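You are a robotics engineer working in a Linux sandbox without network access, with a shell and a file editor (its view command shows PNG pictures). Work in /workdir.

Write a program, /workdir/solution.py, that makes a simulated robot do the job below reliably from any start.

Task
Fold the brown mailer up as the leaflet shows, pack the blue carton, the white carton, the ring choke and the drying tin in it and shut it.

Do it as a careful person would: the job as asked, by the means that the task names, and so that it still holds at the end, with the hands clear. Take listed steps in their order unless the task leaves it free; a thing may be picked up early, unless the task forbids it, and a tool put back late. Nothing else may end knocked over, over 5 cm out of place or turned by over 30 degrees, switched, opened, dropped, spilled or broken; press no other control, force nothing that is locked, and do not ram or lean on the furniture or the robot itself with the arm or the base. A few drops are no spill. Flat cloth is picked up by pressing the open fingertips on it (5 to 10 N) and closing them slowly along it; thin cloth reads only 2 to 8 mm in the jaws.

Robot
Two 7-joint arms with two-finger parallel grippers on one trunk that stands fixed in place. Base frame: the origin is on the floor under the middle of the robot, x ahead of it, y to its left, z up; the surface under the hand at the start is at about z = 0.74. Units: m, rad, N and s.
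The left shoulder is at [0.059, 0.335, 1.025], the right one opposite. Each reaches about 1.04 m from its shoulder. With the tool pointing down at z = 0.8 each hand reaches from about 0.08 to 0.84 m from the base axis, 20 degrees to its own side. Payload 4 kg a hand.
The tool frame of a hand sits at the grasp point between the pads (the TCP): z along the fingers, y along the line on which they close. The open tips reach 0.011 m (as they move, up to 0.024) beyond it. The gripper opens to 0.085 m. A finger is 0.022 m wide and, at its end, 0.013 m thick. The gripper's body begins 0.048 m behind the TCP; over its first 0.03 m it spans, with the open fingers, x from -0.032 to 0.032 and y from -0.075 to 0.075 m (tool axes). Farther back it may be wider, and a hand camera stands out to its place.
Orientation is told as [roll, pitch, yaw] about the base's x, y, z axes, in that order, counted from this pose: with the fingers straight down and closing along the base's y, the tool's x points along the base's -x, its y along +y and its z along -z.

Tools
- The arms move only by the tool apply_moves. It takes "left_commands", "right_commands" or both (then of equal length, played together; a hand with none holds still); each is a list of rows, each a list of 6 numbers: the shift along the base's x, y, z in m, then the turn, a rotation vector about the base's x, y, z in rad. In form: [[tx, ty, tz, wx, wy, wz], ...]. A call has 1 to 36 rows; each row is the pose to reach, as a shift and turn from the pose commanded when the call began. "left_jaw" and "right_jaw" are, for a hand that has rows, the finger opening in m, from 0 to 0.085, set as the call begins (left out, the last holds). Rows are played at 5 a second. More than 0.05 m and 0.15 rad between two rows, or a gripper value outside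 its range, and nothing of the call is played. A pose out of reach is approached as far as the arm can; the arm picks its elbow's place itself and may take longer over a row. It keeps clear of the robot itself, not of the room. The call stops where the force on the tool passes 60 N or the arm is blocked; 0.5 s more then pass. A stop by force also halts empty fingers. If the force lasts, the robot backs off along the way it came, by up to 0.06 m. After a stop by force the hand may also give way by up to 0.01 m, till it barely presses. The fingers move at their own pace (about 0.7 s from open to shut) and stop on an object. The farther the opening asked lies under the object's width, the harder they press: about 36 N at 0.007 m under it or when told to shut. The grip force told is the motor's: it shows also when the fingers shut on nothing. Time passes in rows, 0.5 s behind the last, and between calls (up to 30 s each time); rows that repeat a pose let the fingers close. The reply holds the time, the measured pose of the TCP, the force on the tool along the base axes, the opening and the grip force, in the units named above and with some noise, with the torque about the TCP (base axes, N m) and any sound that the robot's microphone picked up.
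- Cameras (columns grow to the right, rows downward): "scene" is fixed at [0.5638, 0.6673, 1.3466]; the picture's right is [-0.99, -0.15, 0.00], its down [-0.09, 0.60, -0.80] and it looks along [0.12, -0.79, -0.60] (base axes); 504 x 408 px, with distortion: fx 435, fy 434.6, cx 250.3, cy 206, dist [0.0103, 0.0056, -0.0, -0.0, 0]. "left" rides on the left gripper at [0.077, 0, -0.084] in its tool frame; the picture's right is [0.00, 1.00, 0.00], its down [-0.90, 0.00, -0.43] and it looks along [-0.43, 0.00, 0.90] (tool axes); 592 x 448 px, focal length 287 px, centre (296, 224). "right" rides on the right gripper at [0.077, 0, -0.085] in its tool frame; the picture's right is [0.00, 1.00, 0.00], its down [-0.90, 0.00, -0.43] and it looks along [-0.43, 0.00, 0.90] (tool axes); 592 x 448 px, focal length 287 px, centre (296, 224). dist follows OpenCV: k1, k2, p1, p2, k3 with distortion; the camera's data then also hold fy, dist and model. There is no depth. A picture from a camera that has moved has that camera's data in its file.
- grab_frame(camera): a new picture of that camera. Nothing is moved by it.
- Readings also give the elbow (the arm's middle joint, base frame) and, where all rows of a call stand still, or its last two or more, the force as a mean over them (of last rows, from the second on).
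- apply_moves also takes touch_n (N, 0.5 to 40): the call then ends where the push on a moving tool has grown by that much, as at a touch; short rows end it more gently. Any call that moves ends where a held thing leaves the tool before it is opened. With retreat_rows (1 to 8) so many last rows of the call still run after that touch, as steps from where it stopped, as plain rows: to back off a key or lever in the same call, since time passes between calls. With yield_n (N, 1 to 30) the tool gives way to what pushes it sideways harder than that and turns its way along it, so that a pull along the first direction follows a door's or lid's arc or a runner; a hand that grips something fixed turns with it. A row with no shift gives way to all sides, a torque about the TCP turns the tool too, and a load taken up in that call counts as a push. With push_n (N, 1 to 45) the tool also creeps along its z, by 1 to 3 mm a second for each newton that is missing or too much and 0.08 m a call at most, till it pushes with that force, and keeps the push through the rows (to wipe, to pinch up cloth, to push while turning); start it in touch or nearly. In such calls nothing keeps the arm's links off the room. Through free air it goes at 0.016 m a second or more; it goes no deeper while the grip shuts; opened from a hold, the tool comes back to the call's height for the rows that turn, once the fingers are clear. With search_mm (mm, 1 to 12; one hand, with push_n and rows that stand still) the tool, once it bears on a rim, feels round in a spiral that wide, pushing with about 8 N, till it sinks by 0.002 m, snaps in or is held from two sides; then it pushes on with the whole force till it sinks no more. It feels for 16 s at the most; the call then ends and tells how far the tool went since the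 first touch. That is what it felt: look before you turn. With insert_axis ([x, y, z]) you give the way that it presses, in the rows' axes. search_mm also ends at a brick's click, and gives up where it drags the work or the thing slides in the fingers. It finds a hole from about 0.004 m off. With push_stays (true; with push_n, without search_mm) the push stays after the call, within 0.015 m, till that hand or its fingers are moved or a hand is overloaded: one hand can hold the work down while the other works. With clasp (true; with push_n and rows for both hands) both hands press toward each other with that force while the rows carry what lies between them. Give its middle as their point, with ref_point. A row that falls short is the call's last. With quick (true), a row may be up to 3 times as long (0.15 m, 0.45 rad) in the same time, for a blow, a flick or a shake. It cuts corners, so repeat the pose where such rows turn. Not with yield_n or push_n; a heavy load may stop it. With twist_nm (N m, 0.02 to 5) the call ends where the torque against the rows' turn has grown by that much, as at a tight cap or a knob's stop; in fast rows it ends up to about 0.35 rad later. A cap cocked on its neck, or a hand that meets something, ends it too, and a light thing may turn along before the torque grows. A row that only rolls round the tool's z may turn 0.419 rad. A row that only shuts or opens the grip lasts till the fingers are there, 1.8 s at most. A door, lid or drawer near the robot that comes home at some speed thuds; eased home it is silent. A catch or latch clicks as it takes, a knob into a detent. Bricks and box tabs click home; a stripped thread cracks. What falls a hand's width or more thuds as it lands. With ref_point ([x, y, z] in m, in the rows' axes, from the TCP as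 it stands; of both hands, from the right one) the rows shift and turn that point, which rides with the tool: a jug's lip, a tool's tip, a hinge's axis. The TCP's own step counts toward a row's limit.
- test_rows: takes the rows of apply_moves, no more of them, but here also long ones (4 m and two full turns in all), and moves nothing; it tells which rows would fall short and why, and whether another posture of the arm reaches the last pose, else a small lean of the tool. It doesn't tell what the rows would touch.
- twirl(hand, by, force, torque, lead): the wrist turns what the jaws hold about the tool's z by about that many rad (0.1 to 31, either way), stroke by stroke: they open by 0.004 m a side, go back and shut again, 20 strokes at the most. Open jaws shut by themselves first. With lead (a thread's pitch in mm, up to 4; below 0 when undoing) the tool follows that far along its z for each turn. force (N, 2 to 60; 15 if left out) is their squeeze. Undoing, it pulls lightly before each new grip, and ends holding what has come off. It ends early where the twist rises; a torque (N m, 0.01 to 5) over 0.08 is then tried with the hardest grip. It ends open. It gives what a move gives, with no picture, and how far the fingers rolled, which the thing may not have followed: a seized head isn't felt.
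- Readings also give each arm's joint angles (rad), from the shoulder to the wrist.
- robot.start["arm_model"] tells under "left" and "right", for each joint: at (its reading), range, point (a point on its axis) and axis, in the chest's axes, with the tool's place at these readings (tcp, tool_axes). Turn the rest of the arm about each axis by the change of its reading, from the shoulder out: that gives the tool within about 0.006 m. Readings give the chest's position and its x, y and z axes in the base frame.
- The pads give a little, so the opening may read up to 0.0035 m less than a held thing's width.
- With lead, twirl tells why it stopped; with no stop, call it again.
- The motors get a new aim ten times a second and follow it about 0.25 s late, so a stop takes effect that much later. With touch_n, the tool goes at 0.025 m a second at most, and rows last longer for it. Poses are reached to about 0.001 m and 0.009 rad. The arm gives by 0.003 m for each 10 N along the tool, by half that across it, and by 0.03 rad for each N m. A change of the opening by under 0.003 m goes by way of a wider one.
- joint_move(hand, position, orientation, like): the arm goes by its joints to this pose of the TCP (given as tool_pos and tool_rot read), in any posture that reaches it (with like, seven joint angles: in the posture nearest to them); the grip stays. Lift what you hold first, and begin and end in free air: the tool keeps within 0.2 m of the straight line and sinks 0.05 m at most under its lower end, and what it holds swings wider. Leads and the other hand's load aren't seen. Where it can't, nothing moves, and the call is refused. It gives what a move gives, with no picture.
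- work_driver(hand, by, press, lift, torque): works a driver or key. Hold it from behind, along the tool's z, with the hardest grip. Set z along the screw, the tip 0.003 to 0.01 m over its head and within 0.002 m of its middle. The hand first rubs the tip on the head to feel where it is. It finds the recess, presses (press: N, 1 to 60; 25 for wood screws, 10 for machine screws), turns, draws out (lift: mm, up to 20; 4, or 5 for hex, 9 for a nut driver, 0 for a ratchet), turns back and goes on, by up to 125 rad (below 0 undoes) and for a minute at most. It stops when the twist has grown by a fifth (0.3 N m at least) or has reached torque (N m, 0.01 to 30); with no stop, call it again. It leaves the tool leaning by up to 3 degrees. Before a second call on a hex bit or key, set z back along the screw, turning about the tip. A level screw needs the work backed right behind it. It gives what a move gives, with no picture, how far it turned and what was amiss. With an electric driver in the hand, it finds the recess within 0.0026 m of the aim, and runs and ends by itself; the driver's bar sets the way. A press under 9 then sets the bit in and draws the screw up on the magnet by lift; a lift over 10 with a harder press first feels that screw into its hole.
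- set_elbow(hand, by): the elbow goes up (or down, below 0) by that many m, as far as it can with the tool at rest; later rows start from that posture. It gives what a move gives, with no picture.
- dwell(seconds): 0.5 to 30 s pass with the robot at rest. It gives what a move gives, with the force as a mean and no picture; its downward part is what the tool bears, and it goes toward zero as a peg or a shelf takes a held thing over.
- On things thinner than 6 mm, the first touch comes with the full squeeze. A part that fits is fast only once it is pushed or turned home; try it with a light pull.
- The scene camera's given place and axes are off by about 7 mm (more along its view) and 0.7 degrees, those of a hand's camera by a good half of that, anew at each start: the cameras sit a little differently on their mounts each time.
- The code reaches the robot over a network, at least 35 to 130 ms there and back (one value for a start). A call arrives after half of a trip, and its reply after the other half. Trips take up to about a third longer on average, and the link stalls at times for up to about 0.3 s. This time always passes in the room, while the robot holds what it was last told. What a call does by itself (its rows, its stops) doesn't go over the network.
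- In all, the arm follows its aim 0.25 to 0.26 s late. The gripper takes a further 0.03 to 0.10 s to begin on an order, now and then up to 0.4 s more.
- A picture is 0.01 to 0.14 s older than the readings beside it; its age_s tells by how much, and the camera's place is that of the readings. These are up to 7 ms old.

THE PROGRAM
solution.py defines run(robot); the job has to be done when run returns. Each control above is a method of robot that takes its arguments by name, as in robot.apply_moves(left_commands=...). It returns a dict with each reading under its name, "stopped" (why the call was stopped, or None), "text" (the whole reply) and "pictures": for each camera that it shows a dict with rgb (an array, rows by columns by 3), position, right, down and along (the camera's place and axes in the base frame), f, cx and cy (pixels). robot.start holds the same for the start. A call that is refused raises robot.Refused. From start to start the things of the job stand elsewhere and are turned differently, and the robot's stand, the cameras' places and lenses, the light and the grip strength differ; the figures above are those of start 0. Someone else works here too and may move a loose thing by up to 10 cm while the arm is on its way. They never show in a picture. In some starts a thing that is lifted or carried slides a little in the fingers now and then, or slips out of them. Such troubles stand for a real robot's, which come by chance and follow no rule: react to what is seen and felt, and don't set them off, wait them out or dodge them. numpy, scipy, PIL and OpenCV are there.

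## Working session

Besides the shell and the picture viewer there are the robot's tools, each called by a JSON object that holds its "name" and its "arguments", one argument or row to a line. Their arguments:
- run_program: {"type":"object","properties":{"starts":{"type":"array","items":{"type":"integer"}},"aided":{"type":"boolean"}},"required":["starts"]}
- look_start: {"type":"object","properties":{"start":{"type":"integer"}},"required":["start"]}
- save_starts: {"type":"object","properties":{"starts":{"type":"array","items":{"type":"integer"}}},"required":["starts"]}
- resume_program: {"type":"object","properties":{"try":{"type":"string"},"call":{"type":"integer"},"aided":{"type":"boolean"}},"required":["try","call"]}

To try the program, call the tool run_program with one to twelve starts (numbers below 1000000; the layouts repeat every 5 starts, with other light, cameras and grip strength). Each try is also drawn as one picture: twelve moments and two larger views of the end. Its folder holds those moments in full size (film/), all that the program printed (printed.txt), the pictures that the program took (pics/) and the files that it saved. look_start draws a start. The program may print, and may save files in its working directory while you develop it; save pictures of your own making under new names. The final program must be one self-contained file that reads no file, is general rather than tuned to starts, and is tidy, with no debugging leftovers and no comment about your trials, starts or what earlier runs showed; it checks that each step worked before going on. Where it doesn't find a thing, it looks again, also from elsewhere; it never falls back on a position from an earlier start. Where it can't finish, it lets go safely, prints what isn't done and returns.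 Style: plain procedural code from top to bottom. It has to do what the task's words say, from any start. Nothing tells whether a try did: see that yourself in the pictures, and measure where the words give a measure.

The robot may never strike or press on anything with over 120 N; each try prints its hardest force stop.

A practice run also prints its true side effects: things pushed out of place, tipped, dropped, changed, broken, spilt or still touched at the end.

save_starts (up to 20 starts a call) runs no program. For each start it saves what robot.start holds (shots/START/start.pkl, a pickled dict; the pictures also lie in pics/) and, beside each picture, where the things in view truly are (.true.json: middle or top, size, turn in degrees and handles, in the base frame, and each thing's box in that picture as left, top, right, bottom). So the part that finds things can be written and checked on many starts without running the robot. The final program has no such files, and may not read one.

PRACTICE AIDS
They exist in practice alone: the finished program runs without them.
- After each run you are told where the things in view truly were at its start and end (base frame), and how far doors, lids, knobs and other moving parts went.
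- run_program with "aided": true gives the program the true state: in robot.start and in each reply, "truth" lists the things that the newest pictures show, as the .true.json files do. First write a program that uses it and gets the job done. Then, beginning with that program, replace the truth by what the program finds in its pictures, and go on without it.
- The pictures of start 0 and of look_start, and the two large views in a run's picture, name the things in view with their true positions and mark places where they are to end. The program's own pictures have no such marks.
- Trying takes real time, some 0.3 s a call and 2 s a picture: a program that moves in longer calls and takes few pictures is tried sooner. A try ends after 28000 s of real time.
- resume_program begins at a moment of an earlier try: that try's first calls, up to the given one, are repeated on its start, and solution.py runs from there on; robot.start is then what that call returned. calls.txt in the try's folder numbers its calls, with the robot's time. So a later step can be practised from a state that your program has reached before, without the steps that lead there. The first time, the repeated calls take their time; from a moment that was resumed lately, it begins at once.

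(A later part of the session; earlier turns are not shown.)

```bash
cd /workdir; ls; wc src/*; cat src/10_motion.py src/20_mailer.py
```

```text
__pycache__
dev
pics
runs
shots
solution.py
src
start0
  234  1161  8531 src/10_motion.py
   64   434  3036 src/20_mailer.py
  175  1067  8615 src/30_seeing.py
  139   945  7145 src/40_items.py
  265  1588 11459 src/50_fold.py
  198  1280  9433 src/60_pack.py
   96   580  4136 src/70_shut.py
  100   542  4836 src/80_job.py
 1271  7597 57191 total
import itertools
import math
import re

import cv2
import numpy as np
from scipy.optimize import minimize
from scipy.spatial.transform import Rotation

HAND = {1: 'left', -1: 'right'}          # a side is +1 (left) or -1 (right)
DOWN = np.diag([-1.0, 1.0, -1.0])        # tool axes at orientation [0, 0, 0]
STATE = {}
KNOWN = {}


class Trouble(Exception):
    """A step did not go as planned."""


# ---------------------------------------------------------------- geometry
# Lengths are in mm and angles in degrees; only the robot's calls use m and rad.
# A pose is a 4 x 4 matrix.  The mailer's frame has its origin on the table under
# the middle of the bottom, u toward the lid, v to the left and z up.

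def sin(angle):
    return math.sin(math.radians(angle))


def cos(angle):
    return math.cos(math.radians(angle))


def shift(x, y, z):
    pose = np.eye(4)
    pose[:3, 3] = x, y, z
    return pose


def turn(axis, angle, about=None):
    a, b = {'x': (1, 2), 'y': (2, 0), 'z': (0, 1)}[axis]
    pose = np.eye(4)
    pose[a, a] = pose[b, b] = cos(angle)
    pose[b, a], pose[a, b] = sin(angle), -sin(angle)
    if about is not None:
        pose[:3, 3] = np.asarray(about) - pose[:3, :3] @ about
    return pose


def carried(pose, points):
    return np.asarray(points, float) @ pose[:3, :3].T + pose[:3, 3]


def flat_pose(x, y, yaw):
    return shift(x, y, KNOWN['table']) @ turn('z', yaw)


def yaw_of(pose):
    return np.degrees(np.arctan2(pose[1, 0], pose[0, 0]))


def finger_length(opening):
    """How far the fingertips reach beyond the grasp point."""
    return 24 + 0.0674 * opening - 0.002634 * opening ** 2


def tips(point, side=0, out=0, back=0, spin=0, opening=0):
    """Tool pose with the middle of the fingertips at point.

    The hand leans by out toward its own side and by back toward the robot.  At
    spin 0 the fingers close along v and the camera faces the robot; at spin 90
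    they close along u and the camera is on the inner side.
    """
    pose = turn('x', -side * out) @ turn('y', -back) @ turn('z', side * spin)
    pose[:3, :3] = pose[:3, :3] @ DOWN
    pose[:3, 3] = np.asarray(point, float) - pose[:3, 2] * finger_length(opening)
    return pose


def against(panel, radius, along, **lean):
    """Tool pose whose closed fingertip touches the outside of a panel.

    panel is a frame on the crease: x runs across the panel, y along the crease and
    z into the box.  The fingertip lies radius from the crease.
    """
    axes = tips((0, 0, 0), **lean)[:3, :3]
    depth = 1.5 + np.abs(panel[:3, 2] @ axes[:, :2]) @ (11, 8)
    return tips((panel @ (radius, along, -depth, 1))[:3], **lean)


# ------------------------------------------------------------------ motion

def order(control, **arguments):
    """Call one of the robot's controls; keep its reply and count the clicks that it heard."""
    try:
        STATE['reply'] = getattr(STATE['robot'], control)(**arguments)
    except STATE['robot'].Refused as refusal:
        raise Trouble(f'{control} was refused: {refusal}')
    STATE['clicks'] += str(STATE['reply'].get('heard')).count('click')
    return STATE['reply']


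def reading(side, name):
    return np.array(STATE['reply'][f'{HAND[side]}_{name}'], float)


def measured(side):
    pose = shift(*1000 * reading(side, 'tool_pos'))
    pose[:3, :3] = Rotation.from_euler('xyz', reading(side, 'tool_rot')).as_matrix() @ DOWN
    return pose


def gap(side):
    return 1000 * float(reading(side, 'gripper_width'))


def difference(a, b):
    """Shift and rotation vector (rad) that lead from pose a to pose b."""
    return b[:3, 3] - a[:3, 3], Rotation.from_matrix(b[:3, :3] @ a[:3, :3].T).as_rotvec()


def between(a, b, part):
    offset, rotation = difference(a, b)
    pose = shift(*a[:3, 3] + part * offset)
    pose[:3, :3] = cv2.Rodrigues(part * rotation)[0] @ a[:3, :3]
    return pose


def spin_of(side, pose):
    """How far the hand is turned about its fingers, within the range of its wrist."""
    x, z = pose[:3, 0], pose[:3, 2]
    level = x + x[2] / (1 - z[2]) * (z - (0, 0, 1))
    return (side * np.degrees(np.arctan2(-level[1], -level[0])) + 45) % 360 - 45


def blend(side, a, b, count):
    """count poses that lead from a to b, turning the wrist the way that it can go."""
    spin = spin_of(side, b) - spin_of(side, a)
    b = b @ turn('z', side * spin)
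    return [between(a, b, part) @ turn('z', -side * spin * part) for part in np.arange(1, count + 1) / count]


def rows_needed(side, a, b, step):
    poses = blend(side, a, b, 8)
    return max(np.linalg.norm(b[:3, 3] - a[:3, 3]) / step, 8 * np.linalg.norm(difference(a, poses[0])[1]) / 0.135)


def rows_along(paths, step):
    """Cut the hands' paths into equally many rows of step mm at the most."""
    count = max(len(path) for path in paths.values())
    paths = {side: [STATE['aim'][side]] + list(path) + [path[-1]] * (count - len(path))
             for side, path in paths.items()}
    rows = {side: [] for side in paths}
    for i in range(count):
        n = max(1, int(np.ceil(max(rows_needed(side, path[i], path[i + 1], step) for side, path in paths.items()) - 1e-3)))
        for side, path in paths.items():
            rows[side] += blend(side, path[i], path[i + 1], n)
    return rows


def move(paths, step=40, jaws=None, rest=0, **options):
    """Lead the hands through paths = {side: [poses]}, step mm a row; return why it stopped."""
    rows = {side: poses + poses[-1:] * rest for side, poses in rows_along(paths, step).items()}
    jaws = {f'{HAND[side]}_jaw': float(opening) / 1000 for side, opening in (jaws or {}).items()}
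    resumptions = 6
    while any(rows.values()):
        if -1 in rows and reading(-1, 'elbow')[1] < -0.52:
            order('set_elbow', hand='right', by=0.15)     # keeps it off the room's wall
        call = {}
        for side, poses in rows.items():
            steps = [difference(STATE['aim'][side], pose) for pose in poses[:36]]
            call[f'{HAND[side]}_commands'] = [[*map(float, d / 1000), *map(float, w)] for d, w in steps]
        reply = order('apply_moves', **call, **jaws, **options)
        why = reply['stopped'] or next((key for key in reply if 'out of reach' in key), None)
        jaws = {}
        if not why:
            STATE['aim'].update({side: poses[:36][-1] for side, poses in rows.items()})
            rows = {side: poses[36:] for side, poses in rows.items()}
            continue
        aims = STATE['aim']
        STATE['aim'] = {side: measured(side) for side in HAND}      # a stop makes both hands give up their aims
        if 'left the tool' not in why or not resumptions:
            return why
        # Card that slides off a pushing finger is reported like a lost load.
        resumptions -= 1
        row = min(int(re.search(r'row (\d+)', why).group(1)), len(next(iter(rows.values()))))
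        rows = rows_along({side: rows[side][row - 1:] if side in rows else [aims[side]] for side in HAND}, step)
    return None


def move_both(paths, **options):
    """Like move, but the hands have to get there."""
    why = move(paths, **options)
    if why:
        raise Trouble(f'a hand did not get through: {why}')


def go(side, *path, jaw=None, **options):
    move_both({side: path}, jaws=None if jaw is None else {side: jaw}, **options)


def take_posture(side, pose, joints):
    """Bring the hand to a pose in free air, with the arm's joints near these."""
    orientation = Rotation.from_matrix(pose[:3, :3] @ DOWN).as_euler('xyz')
    order('joint_move', hand=HAND[side], position=(pose[:3, 3] / 1000).tolist(), orientation=orientation.tolist(), like=joints)
    STATE['aim'][side] = measured(side)


def set_jaw(side, opening):
    go(side, STATE['aim'][side], jaw=opening, rest=2)


def rise(side, height, jaw=None):
    go(side, shift(0, 0, height) @ STATE['aim'][side], jaw=jaw)


def bear_down(side, force, most=20):
    """Lower the hand's aim, by most mm at the most, till it presses with about this force."""
    for _ in range(6):
        depth = min((force - reading(side, 'force')[2]) / 2, most)
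        if depth < 1:
            break
        go(side, shift(0, 0, -depth) @ STATE['aim'][side], step=3, rest=2)
        most -= depth
    if reading(side, 'force')[2] < 0.6 * force:
        raise Trouble(f'the {HAND[side]} hand found nothing to press on')


def withdraw(side, length, jaw=None):
    """Draw the hand back along its fingers."""
    go(side, STATE['aim'][side] @ shift(0, 0, -length), jaw=jaw)


def wait(seconds):
    order('dwell', seconds=seconds)
# -------------------------------------------------------------- the mailer
# KNOWN holds the mailer's place, the angles of its creases (0 is flat), the table's
# height and the errors of the hand cameras' mounts, all as last measured.

LID = 114.5             # from the lid's crease to the tuck's crease
FRONT_HINGE = (-59, 0, 1.5)
BACK_HINGE = (59, 0, 1.5)
ENDS = {-1: 'front', 1: 'back'}
CREASES = ['front wall', 'back wall', 'lid', 'tuck'] + [
    f'{hand} {part}' for hand in HAND.values()
    for part in ('front ear', 'back ear', 'outer wall', 'wall top', 'inner wall', 'wing')]


def mailer_frame(known=KNOWN):
    return shift(known['x'], known['y'], known['table']) @ turn('z', known['yaw'])


# A panel's frame lies on its crease: x runs across the panel, y along the crease and z into the box.

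def wall_frame(end, angle):
    return turn('z', 90 - 90 * end) @ shift(59, 0, 1.5) @ turn('y', -angle)


def ear_frame(end, side, wall, angle):
    return wall_frame(end, wall) @ turn('z', 90 * side * end) @ shift(95, 0, 0) @ turn('y', -angle)


def side_frame(side, angle):
    return turn('z', 90 * side) @ shift(98.4, 0, 1.5) @ turn('y', -angle)


def lid_frame(angle, wall=89):
    return wall_frame(1, wall) @ shift(57.5, 0, 0) @ turn('y', -angle)


def wing_frame(side, angle, lid):
    return lid @ turn('z', 90 * side) @ shift(87, 0, 0) @ turn('y', -angle)


def mailer_panels(known):
    """The corners of each panel of the 3 mm card, in the base frame."""
    def both(*half):
        return [(x, y * sign) for x, y in half for sign in (1, -1)]

    lid = lid_frame(known['lid'], known['back wall'])
    panels = [(shift(0, 0, 1.5), both((-59, 98.4), (59, 98.4))),
              (wall_frame(-1, known['front wall']), both((0, 95), (58, 95))),
              (wall_frame(1, known['back wall']), both((0, 95), (57.5, 95))),
              (lid, both((0, 87), (LID, 87))),
              (lid @ shift(LID, 0, 0) @ turn('y', -known['tuck']), both((0, 82.5), (34, 82.5), (46, 76), (52.5, 64)))]
    for side, hand in HAND.items():
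        outer = side_frame(side, known[f'{hand} outer wall'])
        top = outer @ shift(57.9, 0, 0) @ turn('y', -known[f'{hand} wall top'])
        inner = top @ shift(6.7, 0, 0) @ turn('y', -known[f'{hand} inner wall'])
        wing = (0, 1.5), (18, 9.5), (28.5, 19.5), (41, 36.5), (49, 50.5), (49, 90.5), (0, 108)
        panels += [(outer, both((0, 60.5), (57.9, 60.5))), (top, both((0, 58), (6.7, 56.5))),
                   (inner, both((0, 56.5), (56.8, 53))),
                   (wing_frame(side, known[f'{hand} wing'], lid), [(x, -side * y) for x, y in wing])]
        for end, name in ENDS.items():
            ear = (0, 3), (54, 3), (55, 39.7), (30, 54), (0, 56)
            frame = ear_frame(end, side, known[f'{name} wall'], known[f'{hand} {name} ear'])
            panels.append((frame, [(x, -side * end * y) for x, y in ear]))
    place = mailer_frame(known)
    return [carried(place @ frame, [(x, y, z) for x, y in outline for z in (-1.5, 1.5)]) for frame, outline in panels]
```

```bash
cd /workdir; cat src/30_seeing.py src/40_items.py
```

```text
# ------------------------------------------------------------------ seeing

SURVEY_POSTURE = [-0.49, 0.29, -0.84, 1.58, 0.35, 1.08, 2.72]
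WATCH_POSTURE = [-0.53, 0.73, -0.48, 1.51, -0.42, 1.11, 1.93]
MOUNT_ERRORS = {'right': 3, 'down': 3, 'along': 6, 'pitch': 0.4, 'pan': 0.4, 'roll': 0.4}


def take_view(side):
    """A picture of a hand's camera, as warmth (red against blue) and light, both relative to the mat."""
    picture = order('grab_frame', camera=HAND[side])['pictures'][HAND[side]]
    pose = shift(*1000 * np.array(picture['position']))
    pose[:3, :3] = np.column_stack([picture['right'], picture['down'], picture['along']])
    colour = np.log(cv2.GaussianBlur(np.float32(picture['rgb']), (0, 0), 0.7) + 4)
    view = {'side': side, 'pose': pose, 'f': picture['f'], 'centre': np.array([picture['cx'], picture['cy']]) - 0.5}
    warmth, light = colour[..., 0] - colour[..., 2], colour.mean(axis=2)
    if side not in STATE['mat']:
        grid = [(x, side * y, KNOWN['table']) for x in range(510, 800, 10) for y in range(150, 500, 10)]
        on_table = sampled(np.dstack([warmth, light]), project(view, np.array(grid)))
        on_table = on_table[on_table[:, 1] > np.nanpercentile(on_table[:, 1], 80) - 0.5]
        STATE['mat'][side] = np.median(on_table[on_table[:, 0] < np.percentile(on_table[:, 0], 15) + 0.1], axis=0)
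    view['warmth'], view['light'] = warmth - STATE['mat'][side][0], light - STATE['mat'][side][1]
    view['card'] = card_mask(view)
    return view


def camera_pose(view, known=KNOWN):
    right, down, along, pitch, pan, roll = (known[view['side'], name] for name in MOUNT_ERRORS)
    return view['pose'] @ shift(right, down, along) @ turn('x', pitch) @ turn('y', pan) @ turn('z', roll)


def project(view, points, known=KNOWN):
    local = carried(np.linalg.inv(camera_pose(view, known)), points)
    return view['centre'] + view['f'] * local[:, :2] / np.maximum(local[:, 2:], 20)


def sampled(image, pixels):
    """The image's values at the pixels; NaN outside it."""
    pixels = np.float32(pixels)[None]
    return cv2.remap(np.float32(image), pixels[..., 0], pixels[..., 1], cv2.INTER_NEAREST, borderValue=(np.nan,) * 4)[0]


def silhouette(view, solids, known=KNOWN):
    """The part of the picture that these convex solids cover."""
    image = np.zeros(view['light'].shape, np.uint8)
    pixels = np.int32(np.round(16 * project(view, np.vstack(solids), known)))
    for corners in np.split(pixels, np.cumsum([len(solid) for solid in solids])[:-1]):
        cv2.fillConvexPoly(image, cv2.convexHull(corners), 1, shift=4)
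    return image


def fit_solids(views, masks, solids_of, guess, spread, scales):
    """Adjust the numbers named in spread till the solids cover, in each view, what its mask shows.

    A mask is 1 on the thing, 0 beside it and NaN where something may hide it.  spread tells how
    far each number may be from the guess; scales are the sizes of blur, from coarse to fine.
    """
    def errors(values):
        known = {**guess, **dict(zip(spread, values))}
        solids = solids_of(known)
        return [np.nan_to_num(silhouette(view, solids, known) - mask) for view, mask in zip(views, masks)]

    def blurred(values, scale):
        small = [cv2.resize(e, None, fx=1 / scale, fy=1 / scale, interpolation=cv2.INTER_AREA) for e in errors(values)]
        return np.concatenate([cv2.GaussianBlur(image, (0, 0), 1).ravel() for image in small])

    start, width = np.array([guess[name] for name in spread], float), np.array(list(spread.values()), float)
    values = start.copy()
    for scale in scales:
        error = blurred(values, scale)
        probes = np.minimum(width / 2, scale / 2)
        slope = np.column_stack([blurred(values + probe, scale) - blurred(values - probe, scale) for probe in np.diag(probes)]) / (2 * probes)
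        weighted = slope.T * (4 / (1 + (error / 0.3) ** 2))
        values -= np.linalg.solve(weighted @ slope + np.diag(width ** -2), weighted @ error + (values - start) / width ** 2)
    return {**guess, **dict(zip(spread, values))}


def card_mask(view):
    mask = np.clip((view['warmth'] - 0.2) / 0.25, 0, 1)
    fingers = view['light'] < -1
    fingers[:250] &= view['warmth'][:250] < 0.4
    mask[cv2.dilate(cv2.morphologyEx(np.uint8(fingers), cv2.MORPH_OPEN, np.ones((5, 5))), np.ones((11, 11))) > 0] = np.nan
    return mask


def watch_pose(side):
    """From here a hand's camera sees the whole mailer, and the hand is clear of it."""
    return mailer_frame() @ tips((10, side * 240, 175), side, out=40, spin=90)


def survey_pose(side):
    """From here a hand's camera sees its half of the table."""
    return flat_pose(545, side * 270, 0) @ tips((0, 0, 310), side, back=18)


def far_pose(side):
    """From here a hand's camera looks down on the far part of the table."""
    return flat_pose(730, side * 280, 0) @ tips((0, 0, 210), side, back=25, spin=180)


def views_from(pose_of, posture=None, jaw=None):
    """A view from each hand at pose_of(side), with the arms' joints near this posture."""
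    why = move({side: [pose_of(side)] for side in HAND}, jaws=jaw and dict.fromkeys(HAND, jaw), rest=2)
    for side in HAND:
        if posture and (why or np.abs(reading(side, 'joint angles') - posture).max() > 0.35):
            take_posture(side, pose_of(side), posture)
            wait(0.5)
    return [take_view(side) for side in HAND]


def misfit(views, known):
    """Which part of the pixels along the mailer's outline, as known, disagrees with the views."""
    errors = []
    for view in views:
        model = silhouette(view, mailer_panels(known), known)
        outline = cv2.morphologyEx(model, cv2.MORPH_GRADIENT, np.ones((17, 17))) > 0
        errors += [np.abs(model - view['card'])[outline]]
    return np.nan_to_num(np.nanmean(np.concatenate(errors)), nan=1)


def wrong_pixels(views, known):
    return sum(np.nansum(np.abs(silhouette(view, mailer_panels(known), known) - view['card'])) for view in views)


def fit_mailer(views, guess, spread, scales=(16, 16, 8, 8, 4, 4, 2, 2)):
    masks = [view['card'] for view in views]
    return fit_solids(views, masks, mailer_panels, guess, {'x': 40, 'y': 40, 'yaw': 20, **spread}, scales)


def search_mailer(views):
    """Find the mailer in these views, starting from one rough guess after another; tell whether it was found."""
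    for x, y, yaw in [(0, 0, 0), (0, 0, 30), (0, 0, -30), (90, 0, 0), (0, 90, 0), (0, -90, 0), (0, 0, 60), (0, 0, -60)]:
        guess = {**KNOWN, 'x': KNOWN['x'] + x, 'y': KNOWN['y'] + y, 'yaw': KNOWN['yaw'] + yaw}
        found = fit_mailer(views, guess, {'x': 100, 'y': 100, 'yaw': 40}, (48, 48, 48, 32, 32, 32, 16, 16, 8, 8, 4))
        if misfit(views, found) < 0.3:
            KNOWN.update(found)
            return True
    return False


def measure_mailer(views, expected):
    """Fit the mailer to the views.  A crease that was just folded may stand at any angle up to the expected one."""
    spread = {name: 8 if name in expected or name.endswith(('front wall', 'back wall')) else 3
              for name in CREASES if name in expected or (KNOWN[name] and name not in STATE['locked'])}
    known = {**KNOWN, **expected}
    for _ in range(2):
        for name in expected:
            angles = [known[name], *range(0, int(expected[name]) + 1, 10)]
            costs = [wrong_pixels(views, {**known, name: angle}) + 300 * (angle != known[name]) for angle in angles]
            known[name] = angles[np.argmin(costs)]
        known = fit_mailer(views, known, spread)
    return known


def look_at_mailer(expected):
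    """Measure where the mailer lies and how its creases stand; look from higher up if it is not where it was."""
    for _ in range(3):
        views = views_from(watch_pose, WATCH_POSTURE)
        known = measure_mailer(views, expected)
        if misfit(views, known) < 0.2:
            KNOWN.update(known)
            return views
        KNOWN.update({name: known[name] for name in expected})
        search_mailer(views_from(survey_pose, SURVEY_POSTURE))
    raise Trouble('the mailer cannot be made out')


def find_edge(views):
    """Where the mat ends toward the robot: there the warmth of the room gives way to that of the mat."""
    xs = np.arange(400, 560, 0.5)
    edges = []
    for view in views:
        lines = np.array([sampled(view['warmth'], project(view, [(x, view['side'] * y, KNOWN['table']) for x in xs])) for y in range(60, 400, 6)])
        profile = np.nanmedian(np.where(lines < 0.4, lines, np.nan), axis=0)
        edges.append(xs[4 + np.nan_to_num(profile[:-8] - profile[8:]).argmax()])
    return np.median(edges) - 2
# --------------------------------------------------------------- the items

# Length, width and height of each item, and the ranges of warmth in which it may show.
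SIZES = {'blue carton': (56, 36, 22), 'white carton': (56, 36, 22), 'ring choke': (40, 40, 20), 'drying tin': (34, 34, 20)}
TINTS = {'blue carton': [(-9, -0.3)], 'white carton': [(low, 0.45) for low in (0.02, 0.05, 0.08, 0.11, 0.14, 0.17)],
         'ring choke': [(1.0, 9), (1.3, 9)], 'drying tin': [(0.8, 9), (1.1, 9)]}
DARKEST = {'blue carton': -2, 'white carton': -0.6, 'ring choke': -1.6, 'drying tin': -0.8}
FINGER_ROW = 272        # the open fingers show below this row of a hand's picture
PIXEL = np.array([(-0.4, -0.4), (-0.4, 0.4), (0.4, -0.4), (0.4, 0.4)])
PLACES = {}             # x, y and yaw of each item that is still to be packed, as last seen
PACKED = {}             # the same for the packed ones


def block(length, width, *heights):
    return [(a * length / 2, b * width / 2, z) for a in (1, 0, -1) for b in (1, 0, -1) for z in heights]


def disc(diameter, *heights):
    return [(diameter / 2 * cos(a), diameter / 2 * sin(a), z) for a in range(0, 360, 20) for z in heights]


def in_box(place):
    u, v, _ = carried(np.linalg.inv(mailer_frame()), (*place[:2], 0))
    return KNOWN['left outer wall'] > 80 and abs(u) < 59 and abs(v) < 95


def item_frame(place):
    """The frame under an item at this place: on the table, on the box's bottom or on a packed item."""
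    stacked = any(math.dist(place[:2], other[:2]) < 28 for other in PACKED.values())
    return flat_pose(*place) @ shift(0, 0, in_box(place) * (24 if stacked else 3))


def item_corners(name, place):
    length, width, height = SIZES[name]
    return carried(item_frame(place), disc(width, 0, height) if length == width else block(length, width, 0, height))


def tinted_part(name):
    """What shows in an item's tint: the ring's windings, the tin's yellow label, all of a carton."""
    return {'ring choke': disc(39, 9, 14) + disc(32, 19), 'drying tin': block(23, 16, 20)}.get(name, block(56, 36, 0, 22))


def on_plane(view, pixels, height):
    """The points that show at these pixels, if they lie height above the table."""
    camera = camera_pose(view)
    rays = np.insert((pixels - view['centre']) / view['f'], 2, 1, axis=-1) @ camera[:3, :3].T
    return camera[:3, 3] + rays * (KNOWN['table'] + height - camera[2, 3]) / np.minimum(rays[..., 2:], -0.01)


def patches(view, name):
    """The convex outlines of the patches in an item's tint that stand out and are wholly seen."""
    warmth, light = view['warmth'], view['light']
    x = on_plane(view, np.dstack(np.meshgrid(*map(np.arange, light.shape[::-1]))), 0)[..., 0]
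    outlines = []
    for low, high in TINTS[name]:
        mask = (low < warmth) & (warmth < high)
        if name == 'white carton':          # the room around the table is just as grey
            mask &= (light > -1.2) & (KNOWN['edge'] + 3 < x) & (x < KNOWN['edge'] + 475)
            mask = cv2.morphologyEx(np.uint8(mask), cv2.MORPH_OPEN, cv2.getStructuringElement(cv2.MORPH_ELLIPSE, (7, 7)))
        for contour in cv2.findContours(np.uint8(mask), cv2.RETR_EXTERNAL, cv2.CHAIN_APPROX_SIMPLE)[0]:
            left, top, width, height = cv2.boundingRect(contour)
            if cv2.contourArea(contour) < 25 or not (0 < left < light.shape[1] - width and 0 < top < FINGER_ROW - height):
                continue
            distance = cv2.distanceTransform(cv2.fillPoly(np.ones(light.shape, np.uint8), [contour], 0), cv2.DIST_L2, 3)
            tint = np.median(warmth[distance == 0])
            blends = np.mean(abs(warmth[(2 < distance) & (distance < 6)] - tint) < 0.07)
            if abs(tint) > 0.08 and blends < 0.25 and np.percentile(light[distance == 0], 75) > DARKEST[name]:
                outlines.append(cv2.convexHull(np.float32(contour + PIXEL).reshape(-1, 2)))
    return outlines


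def spot_item(view, name):
    """How well (0 to 1) the likeliest patch of the picture matches an item, and the item's place."""
    def mismatch(place, outline, part):
        model = cv2.convexHull(np.float32(project(view, carried(flat_pose(*place), part))))
        areas = cv2.contourArea(model), cv2.contourArea(outline)
        common = min(cv2.intersectConvexConvex(model, outline)[0], *areas)
        return 1 - common / (sum(areas) - common)

    found = [(0, None)]
    for outline in patches(view, name):
        middle = np.array(cv2.minAreaRect(outline)[0])
        floor = item_frame((*on_plane(view, middle, 20)[:2], 0))[2, 3] - KNOWN['table']
        part = np.array(tinted_part(name)) + (0, 0, floor)
        x, y, _ = on_plane(view, middle, part[:, 2].mean())
        place = min(((x, y, yaw) for yaw in range(0, 180, 15)), key=lambda place: mismatch(place, outline, part))
        if 0 < x - KNOWN['edge'] < 475 and abs(y) < 520 and mismatch(place, outline, part) < 0.5:
            fit = minimize(mismatch, place, (outline, part), 'Nelder-Mead',
                           options={'initial_simplex': place + 4 * np.eye(4, 3), 'xatol': 0.2, 'fatol': 0.002})
            found.append((1 - fit.fun, tuple(fit.x)))
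    return max(found, key=lambda sighting: sighting[0])


def sight_items(views, names, least=0.75):
    """Note the places of the items that these views show; return the names of the others."""
    missing = []
    for name in names:
        match, place = max((spot_item(view, name) for view in views), key=lambda sighting: sighting[0])
        if match > least:
            PLACES[name] = place
        else:
            missing.append(name)
    return missing


def route(side, goal, height):
    """Poses that lead to above the goal by way of the mailer's side, clear of its walls and its lid."""
    box = mailer_frame()
    legs = []
    for pose in STATE['aim'][side], goal:
        _, v, z = carried(np.linalg.inv(box) @ pose, (0, 0, 22))
        stations = [side * v] + [station for station in (150, 190, 265) if station > side * v]
        lifts = [max(height, 90 * (station < 170), z) - z for station in stations]
        legs.append([shift(*box[:3, :3] @ (0, side * station - v, lift)) @ pose for station, lift in zip(stations, lifts)])
    return legs[0] + legs[1][::-1]


def above_box(side):
    return mailer_frame() @ tips((5, 0, 110), side, back=12)


def view_into_box(side):
    near = np.linalg.norm((STATE['aim'][side] - above_box(side))[:2, 3]) < 80
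    go(side, *([] if near else route(side, above_box(side), 110)), above_box(side), jaw=85, rest=2)
    view = take_view(side)
    go(side, mailer_frame() @ tips((5, side * 265, 125), side, back=12))
    return view


def find_items(names):
    """Look for these items from one place after another."""
    for pose_of, posture in (survey_pose, SURVEY_POSTURE), (far_pose, None), (watch_pose, WATCH_POSTURE):
        if names:
            names = sight_items(views_from(pose_of, posture, 85), names)
    if names and KNOWN['left outer wall'] > 80:
        names = sight_items([view_into_box(1)], names, 0.55)
    move_both({side: [watch_pose(side)] for side in HAND})
    if names:
        raise Trouble(f'the {names[0]} is nowhere to be seen')
```

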